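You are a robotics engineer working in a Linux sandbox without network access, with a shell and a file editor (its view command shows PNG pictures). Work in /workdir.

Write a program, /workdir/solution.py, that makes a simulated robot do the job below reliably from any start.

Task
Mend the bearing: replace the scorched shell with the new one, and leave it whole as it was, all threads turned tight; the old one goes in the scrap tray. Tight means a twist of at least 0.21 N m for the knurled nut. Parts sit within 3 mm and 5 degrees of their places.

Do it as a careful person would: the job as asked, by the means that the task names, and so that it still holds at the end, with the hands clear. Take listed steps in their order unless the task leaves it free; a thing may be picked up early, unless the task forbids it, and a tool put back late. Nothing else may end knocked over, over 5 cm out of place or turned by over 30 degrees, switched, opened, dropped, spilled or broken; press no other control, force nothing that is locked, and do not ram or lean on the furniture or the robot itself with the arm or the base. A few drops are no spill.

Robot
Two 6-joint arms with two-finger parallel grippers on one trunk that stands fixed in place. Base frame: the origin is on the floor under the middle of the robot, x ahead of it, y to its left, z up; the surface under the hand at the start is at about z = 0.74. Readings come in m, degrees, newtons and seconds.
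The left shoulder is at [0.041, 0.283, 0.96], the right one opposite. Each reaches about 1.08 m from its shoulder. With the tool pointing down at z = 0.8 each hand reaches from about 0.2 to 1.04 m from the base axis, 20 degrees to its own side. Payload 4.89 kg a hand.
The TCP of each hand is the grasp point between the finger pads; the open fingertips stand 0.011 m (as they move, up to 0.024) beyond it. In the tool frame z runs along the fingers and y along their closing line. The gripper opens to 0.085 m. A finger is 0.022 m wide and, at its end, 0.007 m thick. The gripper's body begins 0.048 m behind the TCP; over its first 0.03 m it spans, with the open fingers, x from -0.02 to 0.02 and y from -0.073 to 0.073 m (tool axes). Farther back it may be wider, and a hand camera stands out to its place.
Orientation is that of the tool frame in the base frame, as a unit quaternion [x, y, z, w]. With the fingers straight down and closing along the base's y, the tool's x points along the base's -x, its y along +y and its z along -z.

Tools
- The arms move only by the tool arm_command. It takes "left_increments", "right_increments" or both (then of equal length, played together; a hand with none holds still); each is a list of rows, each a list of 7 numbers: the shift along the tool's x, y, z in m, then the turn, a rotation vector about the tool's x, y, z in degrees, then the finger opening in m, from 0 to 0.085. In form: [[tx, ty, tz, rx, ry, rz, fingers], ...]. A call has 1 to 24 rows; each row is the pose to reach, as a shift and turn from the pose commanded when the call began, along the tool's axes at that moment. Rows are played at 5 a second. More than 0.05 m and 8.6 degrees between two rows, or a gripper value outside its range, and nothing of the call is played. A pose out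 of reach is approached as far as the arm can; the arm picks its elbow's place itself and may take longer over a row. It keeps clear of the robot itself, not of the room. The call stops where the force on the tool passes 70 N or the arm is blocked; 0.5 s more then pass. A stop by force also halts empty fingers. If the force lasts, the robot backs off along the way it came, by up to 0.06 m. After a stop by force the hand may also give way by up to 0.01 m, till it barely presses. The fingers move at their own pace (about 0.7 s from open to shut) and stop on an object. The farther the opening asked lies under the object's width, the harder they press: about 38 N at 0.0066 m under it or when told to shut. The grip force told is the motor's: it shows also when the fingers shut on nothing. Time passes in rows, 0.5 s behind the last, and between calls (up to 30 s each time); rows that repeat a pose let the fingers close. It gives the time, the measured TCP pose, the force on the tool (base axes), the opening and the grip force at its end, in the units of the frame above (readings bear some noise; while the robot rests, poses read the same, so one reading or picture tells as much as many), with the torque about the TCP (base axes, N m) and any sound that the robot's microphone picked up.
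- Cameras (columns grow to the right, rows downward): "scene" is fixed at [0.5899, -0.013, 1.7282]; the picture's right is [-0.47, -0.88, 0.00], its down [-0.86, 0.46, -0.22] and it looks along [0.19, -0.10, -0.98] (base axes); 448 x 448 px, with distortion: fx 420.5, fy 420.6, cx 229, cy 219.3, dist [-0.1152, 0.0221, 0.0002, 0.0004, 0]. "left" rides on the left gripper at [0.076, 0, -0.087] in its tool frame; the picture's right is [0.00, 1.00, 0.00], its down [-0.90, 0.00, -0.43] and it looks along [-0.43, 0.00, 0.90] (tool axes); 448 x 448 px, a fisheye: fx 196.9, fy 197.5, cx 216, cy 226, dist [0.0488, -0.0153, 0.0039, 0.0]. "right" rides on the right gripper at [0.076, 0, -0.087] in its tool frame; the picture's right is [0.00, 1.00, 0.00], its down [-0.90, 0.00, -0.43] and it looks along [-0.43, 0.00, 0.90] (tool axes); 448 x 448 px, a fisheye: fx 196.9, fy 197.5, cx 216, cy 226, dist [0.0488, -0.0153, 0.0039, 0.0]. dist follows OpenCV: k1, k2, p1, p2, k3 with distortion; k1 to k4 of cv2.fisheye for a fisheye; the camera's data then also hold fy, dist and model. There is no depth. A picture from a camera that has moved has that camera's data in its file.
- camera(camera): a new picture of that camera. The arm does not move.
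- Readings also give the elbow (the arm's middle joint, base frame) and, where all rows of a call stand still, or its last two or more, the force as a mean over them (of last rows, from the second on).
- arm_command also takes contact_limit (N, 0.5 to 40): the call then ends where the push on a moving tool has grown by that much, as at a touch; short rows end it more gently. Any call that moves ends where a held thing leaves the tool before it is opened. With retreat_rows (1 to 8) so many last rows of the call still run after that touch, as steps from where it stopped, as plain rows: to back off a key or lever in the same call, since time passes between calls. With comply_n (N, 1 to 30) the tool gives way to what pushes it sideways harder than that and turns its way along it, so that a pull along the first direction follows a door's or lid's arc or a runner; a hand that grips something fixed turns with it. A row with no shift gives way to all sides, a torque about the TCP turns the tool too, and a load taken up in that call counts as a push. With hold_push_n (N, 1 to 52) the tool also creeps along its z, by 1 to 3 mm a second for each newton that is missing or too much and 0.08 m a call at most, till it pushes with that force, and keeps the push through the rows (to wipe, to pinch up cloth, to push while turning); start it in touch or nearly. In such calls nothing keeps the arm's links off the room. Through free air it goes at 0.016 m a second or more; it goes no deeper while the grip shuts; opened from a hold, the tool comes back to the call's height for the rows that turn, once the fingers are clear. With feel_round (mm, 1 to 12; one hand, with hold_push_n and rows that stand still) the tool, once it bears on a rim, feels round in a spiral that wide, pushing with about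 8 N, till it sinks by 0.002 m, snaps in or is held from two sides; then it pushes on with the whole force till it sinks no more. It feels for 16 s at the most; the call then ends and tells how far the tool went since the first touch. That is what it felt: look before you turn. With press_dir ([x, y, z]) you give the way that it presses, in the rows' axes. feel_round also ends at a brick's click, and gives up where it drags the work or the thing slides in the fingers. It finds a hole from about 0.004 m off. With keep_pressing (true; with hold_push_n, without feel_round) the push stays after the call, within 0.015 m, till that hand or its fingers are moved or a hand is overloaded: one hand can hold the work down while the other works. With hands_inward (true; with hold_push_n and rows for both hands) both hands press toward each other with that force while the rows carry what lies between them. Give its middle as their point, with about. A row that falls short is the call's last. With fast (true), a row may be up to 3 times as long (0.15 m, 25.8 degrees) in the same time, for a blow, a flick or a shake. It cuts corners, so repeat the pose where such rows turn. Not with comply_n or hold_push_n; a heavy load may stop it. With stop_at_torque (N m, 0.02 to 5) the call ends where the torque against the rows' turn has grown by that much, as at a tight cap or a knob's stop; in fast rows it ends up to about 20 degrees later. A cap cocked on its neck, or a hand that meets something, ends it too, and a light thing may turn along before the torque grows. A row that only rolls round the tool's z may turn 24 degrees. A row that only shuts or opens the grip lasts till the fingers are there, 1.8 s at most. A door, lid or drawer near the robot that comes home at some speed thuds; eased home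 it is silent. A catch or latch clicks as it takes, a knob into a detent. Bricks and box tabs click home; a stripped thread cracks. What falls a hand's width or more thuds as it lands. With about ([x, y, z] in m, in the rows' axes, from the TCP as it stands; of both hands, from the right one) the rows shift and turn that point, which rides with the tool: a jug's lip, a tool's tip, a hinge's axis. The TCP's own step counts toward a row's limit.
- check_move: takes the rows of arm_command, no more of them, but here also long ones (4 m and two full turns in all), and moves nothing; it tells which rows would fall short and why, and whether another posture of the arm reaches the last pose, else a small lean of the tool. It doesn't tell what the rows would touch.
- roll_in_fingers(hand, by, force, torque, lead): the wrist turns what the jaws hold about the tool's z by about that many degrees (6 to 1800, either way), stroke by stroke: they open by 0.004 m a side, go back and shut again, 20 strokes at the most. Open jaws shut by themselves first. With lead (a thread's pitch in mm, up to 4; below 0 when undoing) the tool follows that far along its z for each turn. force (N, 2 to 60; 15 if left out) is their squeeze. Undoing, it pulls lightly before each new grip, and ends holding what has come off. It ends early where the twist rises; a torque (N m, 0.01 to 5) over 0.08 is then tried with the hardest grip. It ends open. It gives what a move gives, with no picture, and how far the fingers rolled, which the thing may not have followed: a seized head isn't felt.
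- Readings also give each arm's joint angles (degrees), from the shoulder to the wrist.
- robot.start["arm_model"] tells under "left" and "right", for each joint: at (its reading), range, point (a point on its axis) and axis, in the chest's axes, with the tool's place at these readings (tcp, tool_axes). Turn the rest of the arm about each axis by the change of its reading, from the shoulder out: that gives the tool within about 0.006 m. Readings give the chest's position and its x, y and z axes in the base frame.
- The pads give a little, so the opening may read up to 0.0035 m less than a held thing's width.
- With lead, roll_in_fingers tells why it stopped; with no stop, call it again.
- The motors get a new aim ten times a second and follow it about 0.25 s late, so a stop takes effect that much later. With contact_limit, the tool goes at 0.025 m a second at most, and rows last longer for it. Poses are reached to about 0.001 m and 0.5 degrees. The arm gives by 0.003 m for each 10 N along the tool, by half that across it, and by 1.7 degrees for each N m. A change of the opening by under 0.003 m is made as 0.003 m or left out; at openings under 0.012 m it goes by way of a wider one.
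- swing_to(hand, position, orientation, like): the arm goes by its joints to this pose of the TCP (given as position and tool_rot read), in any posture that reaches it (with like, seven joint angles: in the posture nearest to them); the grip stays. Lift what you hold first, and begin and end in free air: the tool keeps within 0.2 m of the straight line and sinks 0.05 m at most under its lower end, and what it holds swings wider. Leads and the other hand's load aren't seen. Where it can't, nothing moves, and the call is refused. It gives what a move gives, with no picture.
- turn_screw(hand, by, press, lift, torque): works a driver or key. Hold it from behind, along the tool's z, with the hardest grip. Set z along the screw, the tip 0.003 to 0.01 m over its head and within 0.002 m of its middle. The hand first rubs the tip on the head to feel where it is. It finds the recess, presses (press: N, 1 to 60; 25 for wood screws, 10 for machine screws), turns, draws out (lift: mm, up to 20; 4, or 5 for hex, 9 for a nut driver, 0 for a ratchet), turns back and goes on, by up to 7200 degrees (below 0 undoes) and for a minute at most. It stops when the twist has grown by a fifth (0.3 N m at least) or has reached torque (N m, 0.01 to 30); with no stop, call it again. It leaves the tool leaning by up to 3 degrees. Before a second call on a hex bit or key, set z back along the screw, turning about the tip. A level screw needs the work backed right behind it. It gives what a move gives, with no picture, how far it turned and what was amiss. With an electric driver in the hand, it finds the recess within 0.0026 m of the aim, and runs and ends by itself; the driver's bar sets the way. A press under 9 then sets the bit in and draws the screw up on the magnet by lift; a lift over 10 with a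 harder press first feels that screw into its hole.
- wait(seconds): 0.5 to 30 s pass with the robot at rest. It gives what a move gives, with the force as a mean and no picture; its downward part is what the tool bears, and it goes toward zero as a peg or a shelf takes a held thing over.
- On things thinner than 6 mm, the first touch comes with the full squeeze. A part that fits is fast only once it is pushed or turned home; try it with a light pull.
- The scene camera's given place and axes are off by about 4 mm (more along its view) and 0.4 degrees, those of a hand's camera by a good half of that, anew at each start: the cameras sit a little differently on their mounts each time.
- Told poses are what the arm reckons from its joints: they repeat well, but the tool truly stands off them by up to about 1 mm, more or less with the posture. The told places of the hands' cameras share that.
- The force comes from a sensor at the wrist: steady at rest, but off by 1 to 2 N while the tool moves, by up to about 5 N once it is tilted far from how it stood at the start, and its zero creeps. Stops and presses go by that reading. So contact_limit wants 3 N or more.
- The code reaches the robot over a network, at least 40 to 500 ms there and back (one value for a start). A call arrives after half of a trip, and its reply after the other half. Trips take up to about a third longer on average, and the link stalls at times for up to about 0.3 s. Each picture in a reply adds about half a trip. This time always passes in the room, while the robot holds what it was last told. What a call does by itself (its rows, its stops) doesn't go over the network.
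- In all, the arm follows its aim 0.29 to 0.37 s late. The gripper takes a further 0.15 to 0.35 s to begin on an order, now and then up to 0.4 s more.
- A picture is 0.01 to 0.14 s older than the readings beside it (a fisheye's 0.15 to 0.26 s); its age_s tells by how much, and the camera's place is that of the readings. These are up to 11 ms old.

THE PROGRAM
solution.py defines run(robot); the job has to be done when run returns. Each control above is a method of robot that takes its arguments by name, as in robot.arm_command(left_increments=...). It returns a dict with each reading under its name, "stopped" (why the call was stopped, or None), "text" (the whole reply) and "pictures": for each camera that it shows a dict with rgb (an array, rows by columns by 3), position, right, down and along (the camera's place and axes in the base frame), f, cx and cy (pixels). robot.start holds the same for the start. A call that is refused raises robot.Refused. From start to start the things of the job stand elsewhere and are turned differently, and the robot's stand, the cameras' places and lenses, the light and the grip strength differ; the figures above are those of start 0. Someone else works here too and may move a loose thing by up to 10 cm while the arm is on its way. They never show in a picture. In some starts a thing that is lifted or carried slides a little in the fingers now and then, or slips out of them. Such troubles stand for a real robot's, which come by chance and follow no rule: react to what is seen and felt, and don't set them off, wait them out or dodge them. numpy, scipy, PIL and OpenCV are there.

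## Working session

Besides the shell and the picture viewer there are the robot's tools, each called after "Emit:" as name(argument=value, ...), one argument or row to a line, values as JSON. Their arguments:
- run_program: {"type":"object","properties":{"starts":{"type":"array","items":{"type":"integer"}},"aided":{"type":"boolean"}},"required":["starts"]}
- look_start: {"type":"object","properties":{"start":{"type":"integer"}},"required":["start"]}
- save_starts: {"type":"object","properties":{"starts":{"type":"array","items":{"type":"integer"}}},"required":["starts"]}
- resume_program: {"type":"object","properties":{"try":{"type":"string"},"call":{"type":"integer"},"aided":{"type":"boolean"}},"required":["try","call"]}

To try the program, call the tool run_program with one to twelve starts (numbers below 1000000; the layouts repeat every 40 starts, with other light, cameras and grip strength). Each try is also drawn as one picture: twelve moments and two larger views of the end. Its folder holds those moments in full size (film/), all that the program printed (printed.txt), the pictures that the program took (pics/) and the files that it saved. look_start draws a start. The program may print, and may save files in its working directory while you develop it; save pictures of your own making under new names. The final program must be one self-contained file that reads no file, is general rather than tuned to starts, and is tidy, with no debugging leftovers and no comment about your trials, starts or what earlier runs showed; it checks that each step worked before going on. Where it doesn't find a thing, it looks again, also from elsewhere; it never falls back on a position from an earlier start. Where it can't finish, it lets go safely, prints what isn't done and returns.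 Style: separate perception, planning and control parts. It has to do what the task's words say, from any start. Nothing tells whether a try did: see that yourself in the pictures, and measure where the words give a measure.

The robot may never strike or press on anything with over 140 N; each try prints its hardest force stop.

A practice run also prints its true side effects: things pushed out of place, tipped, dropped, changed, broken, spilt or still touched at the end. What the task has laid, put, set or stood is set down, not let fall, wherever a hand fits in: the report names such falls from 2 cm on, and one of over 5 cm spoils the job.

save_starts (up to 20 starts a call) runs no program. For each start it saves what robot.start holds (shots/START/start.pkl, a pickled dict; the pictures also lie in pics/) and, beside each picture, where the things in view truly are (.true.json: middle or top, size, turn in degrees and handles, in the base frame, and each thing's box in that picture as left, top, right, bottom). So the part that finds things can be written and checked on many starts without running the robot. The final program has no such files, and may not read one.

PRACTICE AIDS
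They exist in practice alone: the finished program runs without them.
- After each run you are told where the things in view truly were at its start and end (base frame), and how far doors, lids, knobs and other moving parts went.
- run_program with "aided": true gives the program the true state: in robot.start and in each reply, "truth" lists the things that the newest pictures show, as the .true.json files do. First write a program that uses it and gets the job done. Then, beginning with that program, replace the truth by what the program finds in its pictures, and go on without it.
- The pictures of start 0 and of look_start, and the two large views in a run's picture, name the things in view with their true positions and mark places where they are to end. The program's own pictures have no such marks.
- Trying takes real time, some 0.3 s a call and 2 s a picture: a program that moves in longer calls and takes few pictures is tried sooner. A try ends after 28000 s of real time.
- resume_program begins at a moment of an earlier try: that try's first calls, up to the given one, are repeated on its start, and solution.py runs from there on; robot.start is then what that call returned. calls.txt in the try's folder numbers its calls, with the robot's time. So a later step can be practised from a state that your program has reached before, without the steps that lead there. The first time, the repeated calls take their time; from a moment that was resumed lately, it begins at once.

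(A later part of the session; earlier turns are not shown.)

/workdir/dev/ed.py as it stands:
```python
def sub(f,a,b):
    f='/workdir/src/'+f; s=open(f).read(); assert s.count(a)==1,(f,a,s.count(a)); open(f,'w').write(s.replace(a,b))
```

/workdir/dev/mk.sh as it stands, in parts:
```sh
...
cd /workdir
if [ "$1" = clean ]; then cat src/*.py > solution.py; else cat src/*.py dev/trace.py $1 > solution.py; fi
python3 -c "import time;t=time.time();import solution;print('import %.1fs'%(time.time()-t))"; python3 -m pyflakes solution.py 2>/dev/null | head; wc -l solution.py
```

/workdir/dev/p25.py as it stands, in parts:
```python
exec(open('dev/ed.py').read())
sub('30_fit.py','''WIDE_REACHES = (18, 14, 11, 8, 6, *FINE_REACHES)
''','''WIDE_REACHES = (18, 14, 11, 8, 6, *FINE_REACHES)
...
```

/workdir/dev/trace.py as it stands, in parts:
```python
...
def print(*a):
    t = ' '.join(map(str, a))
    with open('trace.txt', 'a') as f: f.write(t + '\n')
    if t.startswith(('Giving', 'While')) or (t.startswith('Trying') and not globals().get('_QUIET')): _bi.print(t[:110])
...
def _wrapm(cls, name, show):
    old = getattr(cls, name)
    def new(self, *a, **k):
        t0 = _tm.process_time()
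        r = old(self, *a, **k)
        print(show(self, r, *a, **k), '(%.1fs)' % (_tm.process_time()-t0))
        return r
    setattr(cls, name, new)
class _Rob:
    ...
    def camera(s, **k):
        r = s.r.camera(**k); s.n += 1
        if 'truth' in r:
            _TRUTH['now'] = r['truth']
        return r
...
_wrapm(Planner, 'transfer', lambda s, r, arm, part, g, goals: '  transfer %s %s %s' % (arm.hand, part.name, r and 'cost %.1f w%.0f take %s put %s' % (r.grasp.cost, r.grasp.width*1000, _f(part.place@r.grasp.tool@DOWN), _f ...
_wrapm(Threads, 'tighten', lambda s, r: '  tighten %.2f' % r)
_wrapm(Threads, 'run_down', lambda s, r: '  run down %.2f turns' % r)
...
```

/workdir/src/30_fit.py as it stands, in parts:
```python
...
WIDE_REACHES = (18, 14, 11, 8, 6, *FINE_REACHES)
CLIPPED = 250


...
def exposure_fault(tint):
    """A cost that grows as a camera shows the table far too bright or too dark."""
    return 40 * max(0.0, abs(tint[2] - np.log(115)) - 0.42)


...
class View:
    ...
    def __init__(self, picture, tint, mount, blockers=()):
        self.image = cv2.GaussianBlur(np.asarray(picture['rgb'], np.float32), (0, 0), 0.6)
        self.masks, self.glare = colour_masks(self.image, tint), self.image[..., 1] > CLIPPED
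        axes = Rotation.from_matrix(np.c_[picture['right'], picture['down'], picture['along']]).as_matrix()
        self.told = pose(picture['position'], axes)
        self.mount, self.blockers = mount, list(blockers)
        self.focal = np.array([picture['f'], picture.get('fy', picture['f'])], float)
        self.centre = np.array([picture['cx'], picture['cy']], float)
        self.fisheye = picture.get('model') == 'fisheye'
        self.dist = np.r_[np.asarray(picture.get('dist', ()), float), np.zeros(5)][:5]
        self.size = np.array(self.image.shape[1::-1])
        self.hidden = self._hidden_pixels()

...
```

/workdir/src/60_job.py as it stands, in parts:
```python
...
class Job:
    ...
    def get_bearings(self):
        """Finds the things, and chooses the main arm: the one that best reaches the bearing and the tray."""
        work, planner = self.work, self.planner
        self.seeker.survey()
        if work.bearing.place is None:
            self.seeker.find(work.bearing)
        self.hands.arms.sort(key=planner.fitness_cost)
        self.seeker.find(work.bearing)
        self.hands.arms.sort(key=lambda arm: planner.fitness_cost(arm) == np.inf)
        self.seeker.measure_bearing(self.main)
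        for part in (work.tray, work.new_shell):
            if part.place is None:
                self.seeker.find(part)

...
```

```bash
cd /workdir; python3 - <<'E'
exec(open('dev/ed.py').read())
sub('30_fit.py','CLIPPED = 250\n','CLIPPED, USUAL_BRIGHTNESS = 250, 4.75\n')
sub('30_fit.py','abs(tint[2] - np.log(115)) - 0.42)','abs(tint[2] - USUAL_BRIGHTNESS) - 0.48)')
sub('30_fit.py','''self.image[..., 1] > CLIPPED
''','''self.image[..., 1] > CLIPPED
        self.image *= max(1.0, 0.9 * np.exp(USUAL_BRIGHTNESS - tint[2]))
''')
s=open('dev/trace.py').read()
if 'fitness_cost' not in s:
    s=s.replace("_wrapm(Threads, 'tighten'","_wrapm(Planner, 'fitness_cost', lambda s, r, arm: '  fitness %s %.1f (camera %.1f)' % (arm.hand, r, exposure_fault(arm.camera.tint)))\n_wrapm(Threads, 'tighten'")
    open('dev/trace.py','w').write(s)
E
dev/mk.sh; export OMP_NUM_THREADS=1; timeout 280 python3 dev/x1.py 55 012_start10 012_start9
```

```text
import 6.6s
2155 solution.py
012_start10 room 4130 bearin 0.64/0.31; second 0.89/0.89; cap 0.82/0.83; scorch 0.62/0.75; scrap  0.65/0.66; scorch 0.71/0.78; scrap  0.67/0.67; new sh 0.83/0.92; new sh 0.81/0.93; new sh 0.85/0.89; new sh 0.79/0.79; cap 0.86/0.86; cap 0.75/0.41 d50!; cap 0.66/0.36 d18!; cap 0.68/0.32 d14!; cap 0.66/0.37 d18!; cap 0.66/0.31 d14!; cap 0.72/0.29 d34!; cap 0.65/0.38 d25!; cap 0.63/0.29 d11!
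012_start9 room 3584 bearin 0.59/0.24 d4; second 0.84/0.84; scorch 0.52/0.73; scrap  0.63/0.63; scorch 0.66/0.75; scrap  0.60/0.60; new sh 0.51/0.50 d18!; new sh 0.70/0.74; new sh 0.76/0.80; new sh 0.76/0.82; new sh 0.79/0.81; cap 0.82/0.82; cap 0.81/0.81; cap 0.60/0.64; first  0.80/0.80; second 0.78/0.79; scorch 0.59/0.64; scrap  0.69/0.70
```

Emit:
run_program(
  starts=[81,85,1051,1019,1065,1025,1082,1002],
  aided=false,
)

```text
start 81: the program ran to its end; ended at 819 s after 338 calls; force stops 0; side effects: none; picture: runs/031_start81/film.png
truly, at the start (base frame, m): new shell middle [0.894, -0.104, 0.754], turned -149.0 degrees; bearing cap middle [0.81, -0.01, 0.808], turned -90.0 degrees; knurled nut middle [0.81, 0.032, 0.824], turned -90.0 degrees; knurled nut middle [0.81, -0.052, 0.824], turned -90.0 degrees; scorched shell middle [0.81, -0.01, 0.8], turned -90.0 degrees; scrap tray top [0.78, 0.175, 0.744], turned -90.0 degrees; scrap tray middle [0.78, 0.175, 0.756], turned -90.0 degrees; parts board middle [0.77, -0.175, 0.747], turned -90.0 degrees
truly, at the end (base frame, m): new shell middle [0.81, -0.01, 0.8], turned 90.0 degrees; bearing cap middle [0.81, -0.01, 0.808], turned -90.0 degrees; knurled nut middle [0.81, 0.032, 0.824], turned 6.0 degrees; knurled nut middle [0.81, -0.052, 0.824], turned -100.0 degrees; scorched shell middle [0.781, 0.179, 0.758], turned -90.0 degrees; scrap tray top [0.78, 0.175, 0.744], turned -90.0 degrees
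Trying again: the fingers did not shut on the first nut.

start 85: the program ran to its end; ended at 905 s after 404 calls; force stops 0; side effects: none; picture: runs/031_start85/film.png
truly, at the start (base frame, m): new shell middle [0.755, -0.17, 0.768], turned -107.0 degrees; bearing cap middle [0.81, -0.01, 0.808], turned -90.0 degrees; knurled nut middle [0.81, 0.032, 0.824], turned -90.0 degrees; knurled nut middle [0.81, -0.052, 0.824], turned -90.0 degrees; scorched shell middle [0.81, -0.01, 0.8], turned -90.0 degrees; scrap tray top [0.78, 0.175, 0.744], turned -90.0 degrees; scrap tray middle [0.78, 0.175, 0.756], turned -90.0 degrees; parts board middle [0.782, -0.204, 0.747], turned -116.0 degrees
truly, at the end (base frame, m): new shell middle [0.81, -0.01, 0.8], turned -90.0 degrees; bearing cap middle [0.81, -0.01, 0.808], turned -90.0 degrees; knurled nut middle [0.81, 0.032, 0.824], turned -51.0 degrees; knurled nut middle [0.81, -0.052, 0.824], turned -67.0 degrees; scorched shell middle [0.779, 0.178, 0.758], turned 150.0 degrees; scrap tray top [0.78, 0.175, 0.744], turned -90.0 degrees
Trying again: the second nut slipped out of the fingers.
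Trying again: the fingers did not shut on the second nut.

start 1051: the program ran to its end; ended at 699 s after 339 calls; force stops 0; side effects: none; picture: runs/031_start1051/film.png
truly, at the start (base frame, m): new shell middle [0.785, -0.172, 0.762], turned -130.0 degrees; bearing cap middle [0.81, -0.01, 0.808], turned -90.0 degrees; knurled nut middle [0.81, 0.032, 0.824], turned -90.0 degrees; knurled nut middle [0.81, -0.052, 0.824], turned -90.0 degrees; scorched shell middle [0.81, -0.01, 0.8], turned -90.0 degrees; scrap tray top [0.78, 0.175, 0.744], turned -90.0 degrees; scrap tray middle [0.78, 0.175, 0.756], turned -90.0 degrees; parts board middle [0.714, -0.178, 0.747], turned -64.0 degrees
truly, at the end (base frame, m): new shell middle [0.81, -0.01, 0.8], turned 90.0 degrees; bearing cap middle [0.81, -0.01, 0.808], turned -90.0 degrees; knurled nut middle [0.81, 0.032, 0.824], turned -27.0 degrees; knurled nut middle [0.81, -0.052, 0.824], turned -24.0 degrees; scorched shell middle [0.781, 0.175, 0.758], turned -90.0 degrees; scrap tray top [0.78, 0.175, 0.744], turned -90.0 degrees; parts board middle [0.714, -0.178, 0.747], turned -64.0 degrees

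start 1019: the program ran to its end; ended at 666 s after 332 calls; force stops 0; side effects: none; picture: runs/031_start1019/film.png
truly, at the start (base frame, m): new shell middle [0.853, -0.216, 0.754], turned -20.0 degrees; bearing cap middle [0.81, -0.01, 0.808], turned -90.0 degrees; knurled nut middle [0.81, 0.032, 0.824], turned -90.0 degrees; knurled nut middle [0.81, -0.052, 0.824], turned -90.0 degrees; scorched shell middle [0.81, -0.01, 0.8], turned -90.0 degrees; scrap tray top [0.78, 0.175, 0.744], turned -90.0 degrees; scrap tray middle [0.78, 0.175, 0.756], turned -90.0 degrees; parts board middle [0.77, -0.175, 0.747], turned -90.0 degrees
truly, at the end (base frame, m): new shell middle [0.811, -0.01, 0.8], turned 90.0 degrees; bearing cap middle [0.81, -0.011, 0.808], turned -90.0 degrees; knurled nut middle [0.81, 0.032, 0.824], turned 5.0 degrees; knurled nut middle [0.81, -0.052, 0.824], turned -58.0 degrees; scorched shell middle [0.782, 0.175, 0.758], turned -60.0 degrees; scrap tray top [0.78, 0.175, 0.744], turned -90.0 degrees

start 1065: the program ran to its end; ended at 662 s after 330 calls; force stops 0; side effects: none; picture: runs/031_start1065/film.png
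truly, at the start (base frame, m): new shell middle [0.669, -0.149, 0.761], turned 180.0 degrees; bearing cap middle [0.81, 0.04, 0.808], turned -90.0 degrees; knurled nut middle [0.81, 0.082, 0.824], turned -90.0 degrees; knurled nut middle [0.81, -0.002, 0.824], turned -90.0 degrees; scorched shell middle [0.81, 0.04, 0.8], turned -90.0 degrees; scrap tray top [0.78, 0.225, 0.744], turned -90.0 degrees; parts board middle [0.74, -0.124, 0.747], turned -71.0 degrees; scrap tray middle [0.78, 0.225, 0.756], turned -90.0 degrees
truly, at the end (base frame, m): new shell middle [0.811, 0.04, 0.8], turned 90.0 degrees; bearing cap middle [0.81, 0.04, 0.808], turned -90.0 degrees; knurled nut middle [0.81, 0.082, 0.824], turned 1.0 degrees; knurled nut middle [0.81, -0.002, 0.824], turned 1.0 degrees; scorched shell middle [0.78, 0.223, 0.758], turned -89.0 degrees; scrap tray top [0.78, 0.225, 0.744], turned -90.0 degrees; scrap tray middle [0.78, 0.225, 0.756], turned -90.0 degrees

start 1025: the program ran to its end; ended at 720 s after 344 calls; force stops 0; side effects: none; picture: runs/031_start1025/film.png
truly, at the start (base frame, m): new shell middle [0.669, -0.149, 0.761], turned 180.0 degrees; bearing cap middle [0.81, 0.04, 0.808], turned -90.0 degrees; knurled nut middle [0.81, 0.082, 0.824], turned -90.0 degrees; knurled nut middle [0.81, -0.002, 0.824], turned -90.0 degrees; scorched shell middle [0.81, 0.04, 0.8], turned -90.0 degrees; scrap tray top [0.78, 0.225, 0.744], turned -90.0 degrees; parts board middle [0.74, -0.124, 0.747], turned -71.0 degrees; scrap tray middle [0.78, 0.225, 0.756], turned -90.0 degrees; leaflet middle [1.054, -0.076, 0.873], turned -71.0 degrees
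truly, at the end (base frame, m): new shell middle [0.81, 0.04, 0.8], turned -90.0 degrees; bearing cap middle [0.81, 0.04, 0.808], turned -90.0 degrees; knurled nut middle [0.81, 0.082, 0.824], turned 83.0 degrees; knurled nut middle [0.81, -0.002, 0.824], turned -68.0 degrees; scorched shell middle [0.781, 0.225, 0.758], turned -90.0 degrees; scrap tray top [0.78, 0.225, 0.744], turned -90.0 degrees; scrap tray middle [0.78, 0.225, 0.756], turned -90.0 degrees
Trying again: the second nut slipped out of the fingers.

start 1082: the program ran to its end; ended at 746 s after 331 calls; force stops 0; side effects: none; picture: runs/031_start1082/film.png
truly, at the start (base frame, m): new shell middle [0.565, -0.052, 0.754], turned -92.0 degrees; bearing cap middle [0.61, 0.01, 0.808], turned 0.0 degrees; knurled nut middle [0.568, 0.01, 0.824], turned 0.0 degrees; knurled nut middle [0.652, 0.01, 0.824], turned 0.0 degrees; scorched shell middle [0.61, 0.01, 0.8], turned 0.0 degrees; scrap tray top [0.425, -0.02, 0.744], turned 0.0 degrees; leaflet middle [0.617, 0.235, 0.873], turned 14.0 degrees; scrap tray middle [0.425, -0.02, 0.756], turned 0.0 degrees; parts board middle [0.775, -0.03, 0.747], turned 0.0 degrees
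truly, at the end (base frame, m): new shell middle [0.61, 0.01, 0.8], turned 0.0 degrees; bearing cap middle [0.611, 0.009, 0.808], turned 0.0 degrees; knurled nut middle [0.568, 0.01, 0.824], turned 136.0 degrees; knurled nut middle [0.652, 0.01, 0.824], turned 103.0 degrees; scorched shell middle [0.425, -0.02, 0.758], turned 0.0 degrees; scrap tray top [0.425, -0.02, 0.744], turned 0.0 degrees; leaflet middle [0.617, 0.235, 0.873], turned 14.0 degrees

start 1002: the program ran to its end; ended at 849 s after 396 calls; force stops 0; side effects: none; picture: runs/031_start1002/film.png
truly, at the start (base frame, m): new shell middle [0.565, -0.052, 0.754], turned -92.0 degrees; bearing cap middle [0.61, 0.01, 0.808], turned 0.0 degrees; knurled nut middle [0.568, 0.01, 0.824], turned 0.0 degrees; knurled nut middle [0.652, 0.01, 0.824], turned 0.0 degrees; scorched shell middle [0.61, 0.01, 0.8], turned 0.0 degrees; scrap tray top [0.425, -0.02, 0.744], turned 0.0 degrees; leaflet middle [0.617, 0.235, 0.873], turned 14.0 degrees; scrap tray middle [0.425, -0.02, 0.756], turned 0.0 degrees; parts board middle [0.775, -0.03, 0.747], turned 0.0 degrees
truly, at the end (base frame, m): new shell middle [0.61, 0.01, 0.8], turned 0.0 degrees; bearing cap middle [0.61, 0.01, 0.808], turned 0.0 degrees; knurled nut middle [0.568, 0.01, 0.824], turned 136.0 degrees; knurled nut middle [0.652, 0.01, 0.824], turned 92.0 degrees; scorched shell middle [0.426, -0.021, 0.758], turned 0.0 degrees; scrap tray top [0.425, -0.02, 0.744], turned 0.0 degrees; leaflet middle [0.611, 0.29, 0.873], turned 16.0 degrees
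Trying again: the new shell slipped out of the fingers.
Trying again: the left arm was stopped.
Trying again: the left arm was stopped.
```

```bash
cd /workdir; grep -h fitness runs/031_start{85,81,1002,1051}/trace.txt | tr '\n' ';'; echo; grep -n "Done: put the scorched" runs/031_start1002/trace.txt; awk '/Done: put the scorched/{f=1} f{print} /Done: seat the new/{exit}' runs/031_start1002/trace.txt | grep -v "joint fit" | cut -c1-210
```

```text
  fitness left 11.4 (camera 9.1) (0.0s);  fitness right 22.3 (camera 0.0) (0.0s);  fitness left 11.4 (camera 9.1) (0.0s);  fitness right 22.2 (camera 0.0) (0.0s);  fitness left 2.3 (camera 0.0) (0.0s);  fitness right 22.2 (camera 0.0) (0.0s);  fitness left 2.3 (camera 0.0) (0.0s);  fitness right 22.2 (camera 0.0) (0.0s);  fitness left 4.0 (camera 0.0) (0.0s);  fitness right 0.8 (camera 0.0) (0.0s);  fitness right 0.7 (camera 0.0) (0.0s);  fitness left 4.8 (camera 0.0) (0.0s);  fitness left 2.3 (camera 0.0) (0.0s);  fitness right 23.7 (camera 1.5) (0.0s);  fitness left 2.7 (camera 0.0) (0.0s);  fitness right 23.7 (camera 1.5) (0.0s);
143:Done: put the scorched shell in the scrap tray.
Done: put the scorched shell in the scrap tray.
    #136 281.4 r n4 [525.8 -50.4 869.8] h-179.9 l0.2 j6 -155 F[-0.1, -0.4, -0.3] Mz0.03 w85.3 g0   
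  view 9 (#138) right
  sighting new shell 0.80L mid [564.7, -52.5, 754.0] h89 l0  next ['0.49'] (1.4s)
  transfer right new shell None (0.0s)
  transfer right new shell cost 1.1 w45 take [564.3 -66.9 778.8] h88.6 l15.0 put [894.6 -110.6 739.7] h90.0 l0.0 (3.5s)
    #139 292.8 r n12 [563.8 -79.0 860.7] h88.5 l15.0 j6 -72 F[0.1, 0.4, -0.2] Mz0.01 w85.3 g0   
    #140 294.4 r n1 [563.9 -78.8 822.5] h88.5 l15.1 j6 -72 F[0.3, 0.3, -0.3] Mz0.01 w58.3 g0   
    #141 297.1 r n10 [564.7 -66.7 779.0] h88.5 l15.1 j6 -71 F[0.4, 0.4, -0.4] Mz0.02 w58.3 g0 {'contact': 5.0}  
    #142 299.3 r n1 [564.6 -66.7 778.9] h88.5 l15.1 j6 -71 F[0.7, 0.1, 0.1] Mz0.03 w44.7 g36   
    #143 301.6 r n8 [564.3 -66.8 852.6] h88.5 l15.0 j6 -71 F[0.8, 0.2, -2.6] Mz0.01 w44.7 g36   
    #144 303.1 r n17 [647.3 -81.4 853.3] h89.0 l15.1 j6 -75 F[0.1, 0.1, -0.7] Mz-0.01 w34.5 g0  stopped in row 5 (right hand): the held thing left the tool; the commanded pose is now the measured  
Trying again: the new shell slipped out of the fingers.
    #145 304.1 r n1 [647.8 -81.4 878.8] h89.0 l15.0 j6 -75 F[0.1, 0.2, -0.6] Mz-0.01 w37.1 g0   
    #146 305.9 r n2 [647.2 -27.3 876.5] h89.9 l0.2 j6 -67 F[0.2, -0.5, -0.5] Mz0.00 w85.3 g0   
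  view 10 (#148) right
  sighting new shell 0.83L mid [566.8, -82.2, 754.0] h1 l180  next ['0.62'] (2.0s)
    #149 310.8 r n4 [586.8 -47.1 876.4] h60.1 l0.1 j6 -37 F[0.8, 0.3, -0.4] Mz0.01 w85.3 g0   
  view 11 (#151) right
  sighting new shell 0.84L mid [566.9, -82.1, 754.0] h1 l180  next ['0.49'] (3.2s)
  transfer right new shell None (0.0s)
  transfer right new shell None (0.0s)
  transfer left new shell None (0.0s)
  transfer right new shell None (0.3s)
  transfer left new shell None (0.4s)
  transfer right new shell None (0.1s)
  transfer left new shell None (0.2s)
  transfer right new shell None (0.2s)
  transfer left new shell None (0.2s)
  transfer right new shell cost 1.1 w40 take [566.9 -82.1 782.1] h91.0 l0.0 put [744.6 -125.6 768.2] h0.0 l180.0 (3.0s)
    #152 328.4 r n4 [566.6 -81.9 859.9] h91.1 l0.2 j6 -70 F[0.5, 0.2, -0.1] Mz0.03 w85.3 g0   
    #153 330.1 r n1 [566.9 -82.1 827.2] h91.1 l0.2 j6 -70 F[0.0, 0.0, 0.0] Mz0.03 w53.1 g0   
    #154 332.8 r n10 [567.4 -81.8 782.2] h91.1 l0.2 j6 -70 F[0.4, 0.0, -0.1] Mz0.03 w53.1 g0 {'contact': 5.0}  
    #155 335.0 r n1 [567.4 -81.7 782.3] h91.1 l0.3 j6 -70 F[0.1, 0.4, 0.1] Mz0.02 w40.0 g36   
    #156 337.3 r n8 [566.7 -82.3 855.0] h91.1 l0.3 j6 -70 F[0.1, -0.1, -2.6] Mz-0.02 w40.0 g36   
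    #157 340.0 r n10 [744.2 -126.0 856.1] h89.8 l0.1 j6 -77 F[0.0, 0.0, -2.6] Mz-0.01 w40.0 g36   
    #158 341.2 r n2 [744.3 -126.1 827.0] h89.8 l0.1 j6 -77 F[0.4, -0.2, -2.4] Mz0.02 w40.0 g36   
    #159 345.0 r n20 [745.2 -126.0 785.7] h89.8 l0.1 j6 -77 F[0.1, 0.0, -1.9] Mz0.01 w40.0 g37 {'contact': 5.0} stopped in row 16 (right hand): CONTACT; the commanded 
    #160 346.4 r n1 [745.2 -126.0 785.7] h89.8 l0.1 j6 -77 F[0.2, -0.3, -0.1] Mz0.01 w53.6 g0   
    #161 347.7 r n3 [744.8 -126.1 830.8] h89.8 l0.3 j6 -77 F[-0.3, 0.0, -0.6] Mz-0.02 w53.6 g0   
    #162 349.5 r n2 [744.5 -85.3 869.7] h90.2 l0.2 j6 -74 F[0.4, -0.1, -0.8] Mz0.00 w85.3 g0   
  view 12 (#164) right
  sighting new shell 0.91L mid [745.3, -125.7, 754.0] h-0 l180  next ['0.43'] (1.7s)
    #165 355.7 r n12 [745.3 -127.1 869.4] h-4.0 l0.3 j6 17 F[0.2, 0.2, -0.3] Mz0.03 w85.3 g0   
    #166 358.6 r n11 [745.8 -165.7 869.7] h-89.9 l0.3 j6 100 F[-0.2, 0.5, 0.1] Mz0.01 w85.3 g0   
  view 13 (#168) right
  sighting new shell 0.93L mid [745.1, -125.8, 754.0] h-0 l180  next ['0.47'] (3.4s)
  transfer right new shell None (0.0s)
  transfer right new shell None (0.0s)
  transfer left new shell None (0.0s)
  transfer right new shell None (0.8s)
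  transfer left new shell None (0.6s)
  transfer right new shell None (0.0s)
  transfer left new shell cost 1.0 w45 take [721.3 -125.7 764.5] h179.7 l45.0 put [609.6 -94.9 764.5] h90.0 l90.0 (0.4s)
    #169 374.8 r n12 [550.3 -379.0 1100.1] h0.0 l0.0 j6 -11 F[0.3, 0.3, -0.5] Mz0.00 w85.3 g0   
    #170 377.9 l n12 [620.0 127.4 1081.4] h-90.0 l22.3 j6 -73 F[-0.4, 1.3, 0.3] Mz-0.09 w85.3 g0   
    #171 381.1 l n12 [689.5 -125.4 1063.7] h179.9 l45.0 j6 -150 F[-0.9, 1.7, 0.4] Mz-0.17 w85.3 g0   
    #172 383.2 l n7 [689.6 -125.9 796.2] h179.5 l45.0 j6 -151 F[-0.7, 1.4, 0.9] Mz-0.13 w58.3 g0   
    #173 386.1 l n9 [707.4 -127.2 796.1] h179.4 l45.5 j6 -152 F[-0.6, 1.3, -0.2] Mz-0.13 w58.3 g0 {'contact': 5.0} stopped in row 8 (left hand): the arm was blocked (forearm on something outside); the commanded
Trying again: the left arm was stopped.
    #174 388.3 l n7 [707.9 -127.2 1064.5] h179.5 l45.5 j6 -152 F[-0.6, 1.2, 0.0] Mz-0.13 w58.3 g0   
    #175 391.5 l n12 [628.5 127.3 1081.9] h-90.4 l22.7 j6 -74 F[-0.4, 0.8, 0.2] Mz-0.04 w58.3 g0   
    #176 394.7 l n12 [550.8 380.5 1099.7] h0.0 l0.1 j6 -11 F[0.1, 0.4, -0.3] Mz0.00 w58.3 g0   
    #177 397.9 r n11 [779.5 -105.8 868.5] h29.9 l0.2 j6 -16 F[-0.1, -0.6, -0.2] Mz0.00 w85.3 g0   
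  view 14 (#179) right
  sighting new shell 0.98L mid [745.5, -125.9, 754.0] h-0 l180  next ['0.52'] (1.8s)
    #180 404.2 r n12 [743.4 -126.8 868.5] h-63.9 l0.2 j6 77 F[0.5, 0.3, -0.4] Mz0.01 w85.3 g0   
    #181 407.1 r n11 [711.2 -146.2 868.8] h-149.9 l0.2 j6 162 F[-0.1, 0.2, -0.4] Mz0.03 w85.3 g0   
  view 15 (#183) right
  sighting new shell 0.90L mid [745.1, -125.9, 754.0] h-0 l180  next ['0.45'] (3.0s)
  transfer right new shell None (0.0s)
  transfer right new shell None (0.0s)
  transfer left new shell None (0.0s)
  transfer right new shell None (0.9s)
  transfer left new shell cost 2.1 w50 take [745.2 -90.5 772.5] h-90.2 l45.0 put [683.9 99.4 762.0] h90.0 l90.0 (0.6s)
    #184 423.7 r n19 [549.3 -379.0 1100.7] h0.0 l0.2 j6 -11 F[0.0, 0.1, -0.7] Mz0.00 w85.3 g0   
    #185 427.2 l n13 [744.7 -58.5 1064.0] h-89.9 l44.9 j6 -71 F[1.3, 0.8, -0.8] Mz-0.11 w58.3 g0   
    #186 429.4 l n7 [745.1 -58.9 804.2] h-90.0 l45.0 j6 -71 F[1.2, 0.4, -0.7] Mz-0.11 w62.3 g0   
    #187 431.9 l n9 [744.9 -90.5 772.4] h-89.9 l44.9 j6 -68 F[1.0, 1.0, -0.5] Mz-0.06 w62.3 g0 {'contact': 5.0}  
    #188 433.2 l n1 [744.9 -90.4 772.3] h-90.4 l45.0 j6 -68 F[1.1, 1.2, -0.5] Mz-0.06 w49.9 g30   
    #189 435.8 l n9 [745.1 -91.2 857.1] h-90.6 l44.8 j6 -68 F[0.9, 1.0, -3.5] Mz-0.09 w49.9 g30   
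    #190 438.1 l n8 [745.1 -90.8 1007.9] h-90.1 l45.1 j6 -68 F[0.8, 0.5, -3.0] Mz-0.10 w49.9 g31   
    #191 441.9 l n16 [694.7 76.4 1007.2] h-17.1 l40.6 j6 -4 F[0.4, 0.4, -2.3] Mz0.04 w49.9 g30   [('left hand out of reach, approached as far as the arm can', 'row 15 (row 15: joint 3 at its end (1 is at the sh
    #192 444.4 l n9 [687.0 99.7 842.3] h0.1 l45.2 j6 9 F[0.8, 0.3, -2.0] Mz0.05 w49.9 g30   
    #193 448.5 l n20 [686.6 99.3 797.2] h0.1 l45.2 j6 9 F[0.9, 0.1, -0.2] Mz0.03 w49.9 g31 {'contact': 5.0} stopped in row 18 (left hand): CONTACT; the commanded  
    #194 449.8 l n1 [687.2 99.1 797.2] h0.1 l45.2 j6 9 F[1.0, 0.0, -0.4] Mz0.03 w62.3 g0   
    #195 452.4 l n3 [718.8 105.8 848.6] h0.1 l44.1 j6 9 F[0.6, 0.1, -0.9] Mz0.00 w62.3 g0  stopped in row 3 (left hand): the arm was blocked (forearm on something outside); the commanded pose 
Trying again: the left arm was stopped.
    #196 453.6 l n6 [717.0 104.7 892.8] h-0.1 l43.4 j6 9 F[0.7, 0.4, -1.2] Mz0.04 w62.3 g0   [('left hand out of reach, approached as far as the arm can', 'row 2 (row 2: joint 3 at its end (1 is at the shoulder
    #197 456.6 l n10 [551.4 381.7 1095.3] h-0.0 l0.5 j6 -11 F[0.2, 0.4, -0.2] Mz0.01 w62.3 g0   
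    #198 461.2 r n15 [704.4 118.2 867.9] h29.9 l0.2 j6 1 F[0.5, -0.4, -0.6] Mz-0.01 w85.3 g0   
  view 16 (#200) right
  sighting new shell 0.93L mid [669.3, 98.1, 762.0] h-90 l90  next ['0.41'] (4.3s)
    #201 471.6 r n19 [629.7 97.8 869.3] h180.0 l0.3 j6 -148 F[0.4, 0.1, -0.9] Mz0.01 w85.3 g0   
  view 17 (#203) right
  sighting new shell 0.90L mid [669.0, 98.3, 762.0] h91 l90  next ['0.37'] (3.4s)
  transfer right new shell None (0.0s)
  transfer right new shell cost 2.1 w50 take [658.0 98.2 797.4] h-179.4 l45.0 put [744.6 -125.6 739.7] h0.0 l0.0 (0.5s)
    #204 479.9 r n1 [629.8 97.6 888.3] h179.9 l0.3 j6 -148 F[0.4, 0.1, -0.4] Mz-0.01 w85.3 g0   
    #205 482.7 r n6 [626.1 98.7 888.4] h-179.4 l44.7 j6 -149 F[0.8, -2.2, -1.5] Mz0.28 w85.3 g0   
    #206 483.9 r n2 [626.0 98.9 829.1] h-179.4 l44.7 j6 -149 F[0.5, -1.6, -1.0] Mz0.20 w62.3 g0   
    #207 486.6 r n10 [657.8 98.8 796.6] h-179.4 l44.7 j6 -151 F[0.3, -1.7, -1.3] Mz0.22 w62.3 g0 {'contact': 5.0}  
    #208 487.9 r n1 [657.8 98.8 796.7] h-179.4 l45.2 j6 -151 F[1.0, -1.7, -0.1] Mz0.23 w49.9 g30   
    #209 490.3 r n8 [657.9 98.3 870.0] h-179.4 l45.0 j6 -151 F[0.6, -2.0, -3.5] Mz0.24 w49.9 g30   
    #210 491.6 r n3 [658.2 98.0 915.1] h-179.4 l45.0 j6 -151 F[0.4, -2.3, -3.3] Mz0.25 w49.9 g30   
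    #211 495.5 r n16 [743.9 -161.0 915.4] h90.1 l45.2 j6 -96 F[0.8, 0.6, -2.6] Mz0.09 w49.9 g30   
    #212 497.5 r n6 [743.8 -160.5 809.6] h89.6 l45.0 j6 -95 F[1.1, 0.7, -2.5] Mz0.12 w49.9 g30   
    #213 501.5 r n20 [744.9 -161.2 765.4] h89.8 l45.0 j6 -95 F[0.5, 0.5, 0.4] Mz0.08 w49.9 g30 {'contact': 5.0} stopped in row 17 (right hand): CONTACT; the commanded 
    #214 502.8 r n1 [743.7 -161.3 765.3] h89.8 l45.0 j6 -95 F[0.7, 0.2, -0.4] Mz0.05 w62.3 g0   
    #215 504.2 r n3 [743.8 -192.4 797.3] h89.7 l45.1 j6 -99 F[0.9, 0.3, -1.1] Mz0.08 w62.3 g0   
    #216 505.4 r n2 [744.1 -193.0 857.1] h89.8 l45.0 j6 -99 F[0.9, 0.7, -1.0] Mz0.07 w62.3 g0   
    #217 507.5 r n7 [724.5 -91.4 869.9] h119.9 l0.1 j6 -104 F[-0.1, -0.1, -0.3] Mz0.00 w85.3 g0   
  view 18 (#219) right
  sighting new shell 0.95L mid [744.6, -126.7, 754.0] h-0 l0  next ['0.49'] (1.9s)
  transfer right new shell cost 0.6 w45 take [744.6 -126.7 781.3] h179.7 l0.0 put [609.6 9.4 785.7] h0.1 l0.1 (0.1s)
    #220 513.1 r n8 [744.4 -126.4 825.7] h179.8 l0.0 j6 -167 F[0.2, 0.0, -0.2] Mz0.02 w58.3 g0   
    #221 515.6 r n9 [744.7 -126.4 781.5] h179.8 l0.1 j6 -167 F[0.4, 0.0, -0.4] Mz0.02 w58.3 g0 {'contact': 5.0}  
    #222 517.8 r n1 [744.7 -126.4 781.5] h179.8 l0.0 j6 -167 F[0.1, -0.3, -0.3] Mz0.03 w44.4 g37   
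    #223 519.5 r n5 [744.3 -126.5 830.7] h179.8 l0.0 j6 -167 F[0.3, -0.6, -2.8] Mz0.00 w44.4 g37   
    #224 520.9 r n3 [744.6 -126.4 878.0] h179.8 l0.0 j6 -167 F[0.2, -0.5, -3.1] Mz0.01 w44.4 g37   
    #225 523.6 r n10 [609.3 9.4 877.8] h-179.8 l0.2 j6 -153 F[0.4, -0.5, -2.5] Mz0.01 w44.4 g37   
    #226 524.5 r n1 [609.7 9.4 858.7] h-179.8 l0.2 j6 -153 F[0.1, -0.4, -2.1] Mz0.02 w44.4 g36   
    #227 525.5 r n1 [609.5 9.2 855.3] h-179.8 l0.2 j6 -153 F[0.0, -0.1, -2.1] Mz0.03 w44.4 g36   
  view 19 (#229) right
  held 0.77 change in tool axes [-0.4  0.3  0.4  0.1 -0.1  0. ]
  housing moved [ 0.06  0.05  0.22 -0.   -0.   -0.04] load [609.1   8.8 827.7]  (0.2s)
    #230 527.8 r n1 [609.5 9.2 855.3] h-179.8 l0.2 j6 -153 F[-0.3, -0.2, -2.1] Mz0.03 w44.4 g37   
    #231 531.8 r n16 [610.0 9.6 827.6] h-179.8 l0.2 j6 -153 F[0.4, -0.5, -2.2] Mz0.03 w44.4 g37 {'contact': 6.0} stopped in row 16 (right hand): CONTACT; the commanded 
    #232 533.2 r n1 [610.0 9.7 827.8] h-179.8 l0.2 j6 -153 F[-0.1, -0.2, -0.3] Mz0.03 w58.3 g0   
    #233 534.5 r n3 [609.6 9.4 872.6] h-179.8 l0.3 j6 -153 F[-0.1, -0.2, -0.5] Mz-0.01 w58.3 g0   
    #234 535.7 r n2 [569.3 8.7 869.3] h-179.8 l0.3 j6 -152 F[-0.1, -0.4, 0.2] Mz0.01 w85.3 g0   
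  view 20 (#236) right
  sighting new shell 0.85S mid [609.6, 9.0, 800.8] h0 l1  next [] (3.4s)
Done: seat the new shell.
```

View /workdir/runs/031_start1002/film.png

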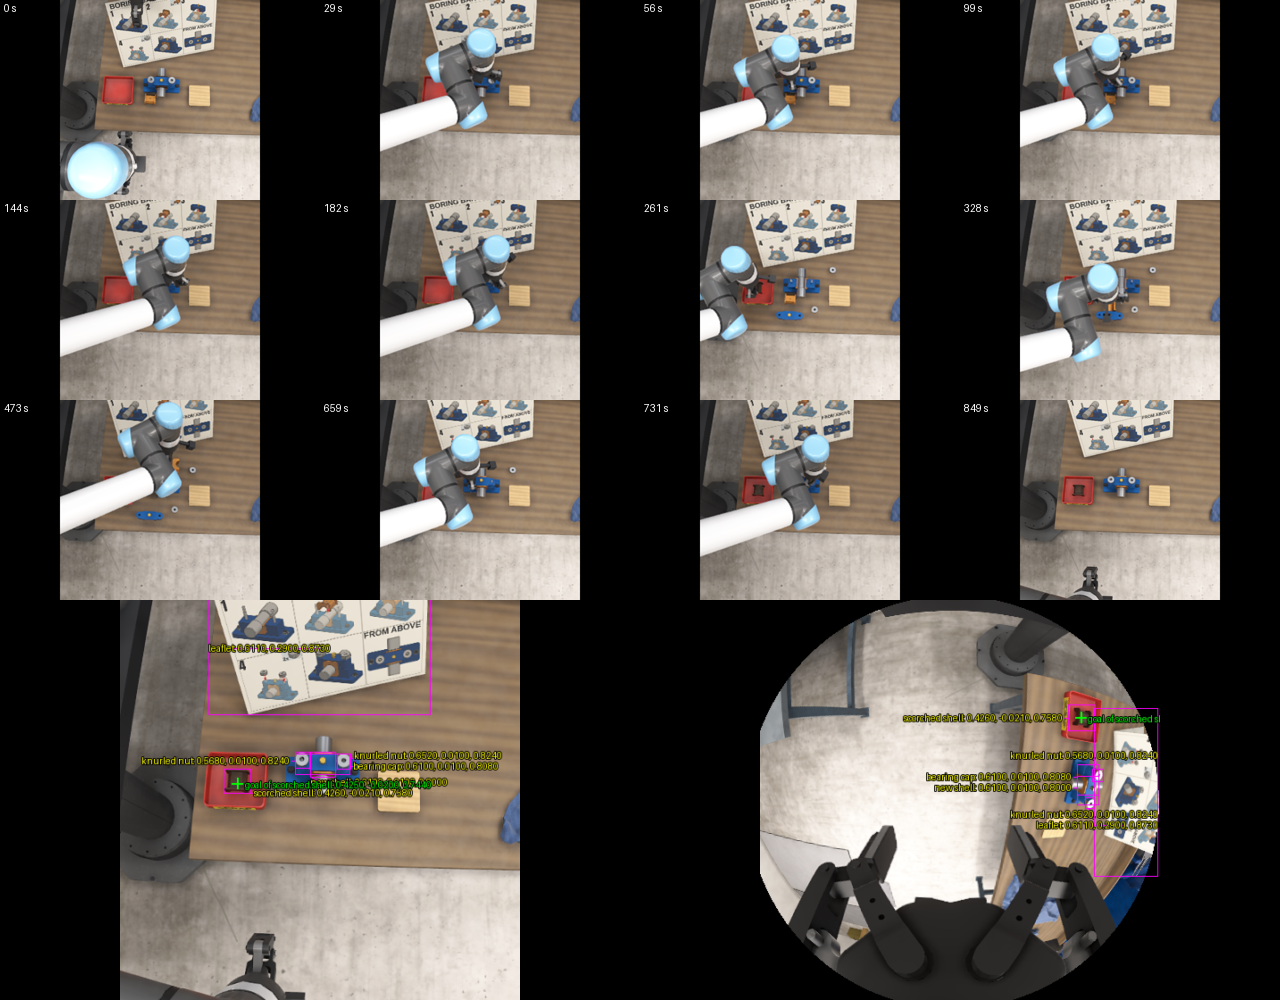

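```bash
cd /workdir; python3 - <<'E'
import json,glob
seen={}
for s in list(range(40)):
    for f in glob.glob(f'shots/*/pics/000_*.true.json'):
        if int(f.split('/')[1])%40!=s: continue
        for t in json.load(open(f))['things']:
            if t['name']=='leaflet': seen[s]=t
names=set()
for f in glob.glob(f'shots/*/pics/000_*.true.json'):
    names|={t['name'] for t in json.load(open(f))['things']}
print(names)
for s,t in seen.items(): print(s,t['centre'],t['size'],t['yaw'],t['foot_top_z'])
E
python3 dev/m1.py 031_start1002 031_start85 031_start1025
```

```text
{'scorched shell', 'parts board', 'bearing cap', 'leaflet', 'knurled nut', 'new shell', 'scrap tray'}
2 [0.617, 0.235, 0.873] [0.42, 0.193, 0.265] 14.0 [0.74, 1.005]
22 [1.034, -0.069, 0.873] [0.42, 0.193, 0.265] -92.0 [0.74, 1.005]
25 [1.054, -0.076, 0.873] [0.42, 0.193, 0.265] -71.0 [0.74, 1.005]
28 [0.816, 0.189, 0.873] [0.42, 0.193, 0.265] -42.0 [0.74, 1.005]
```

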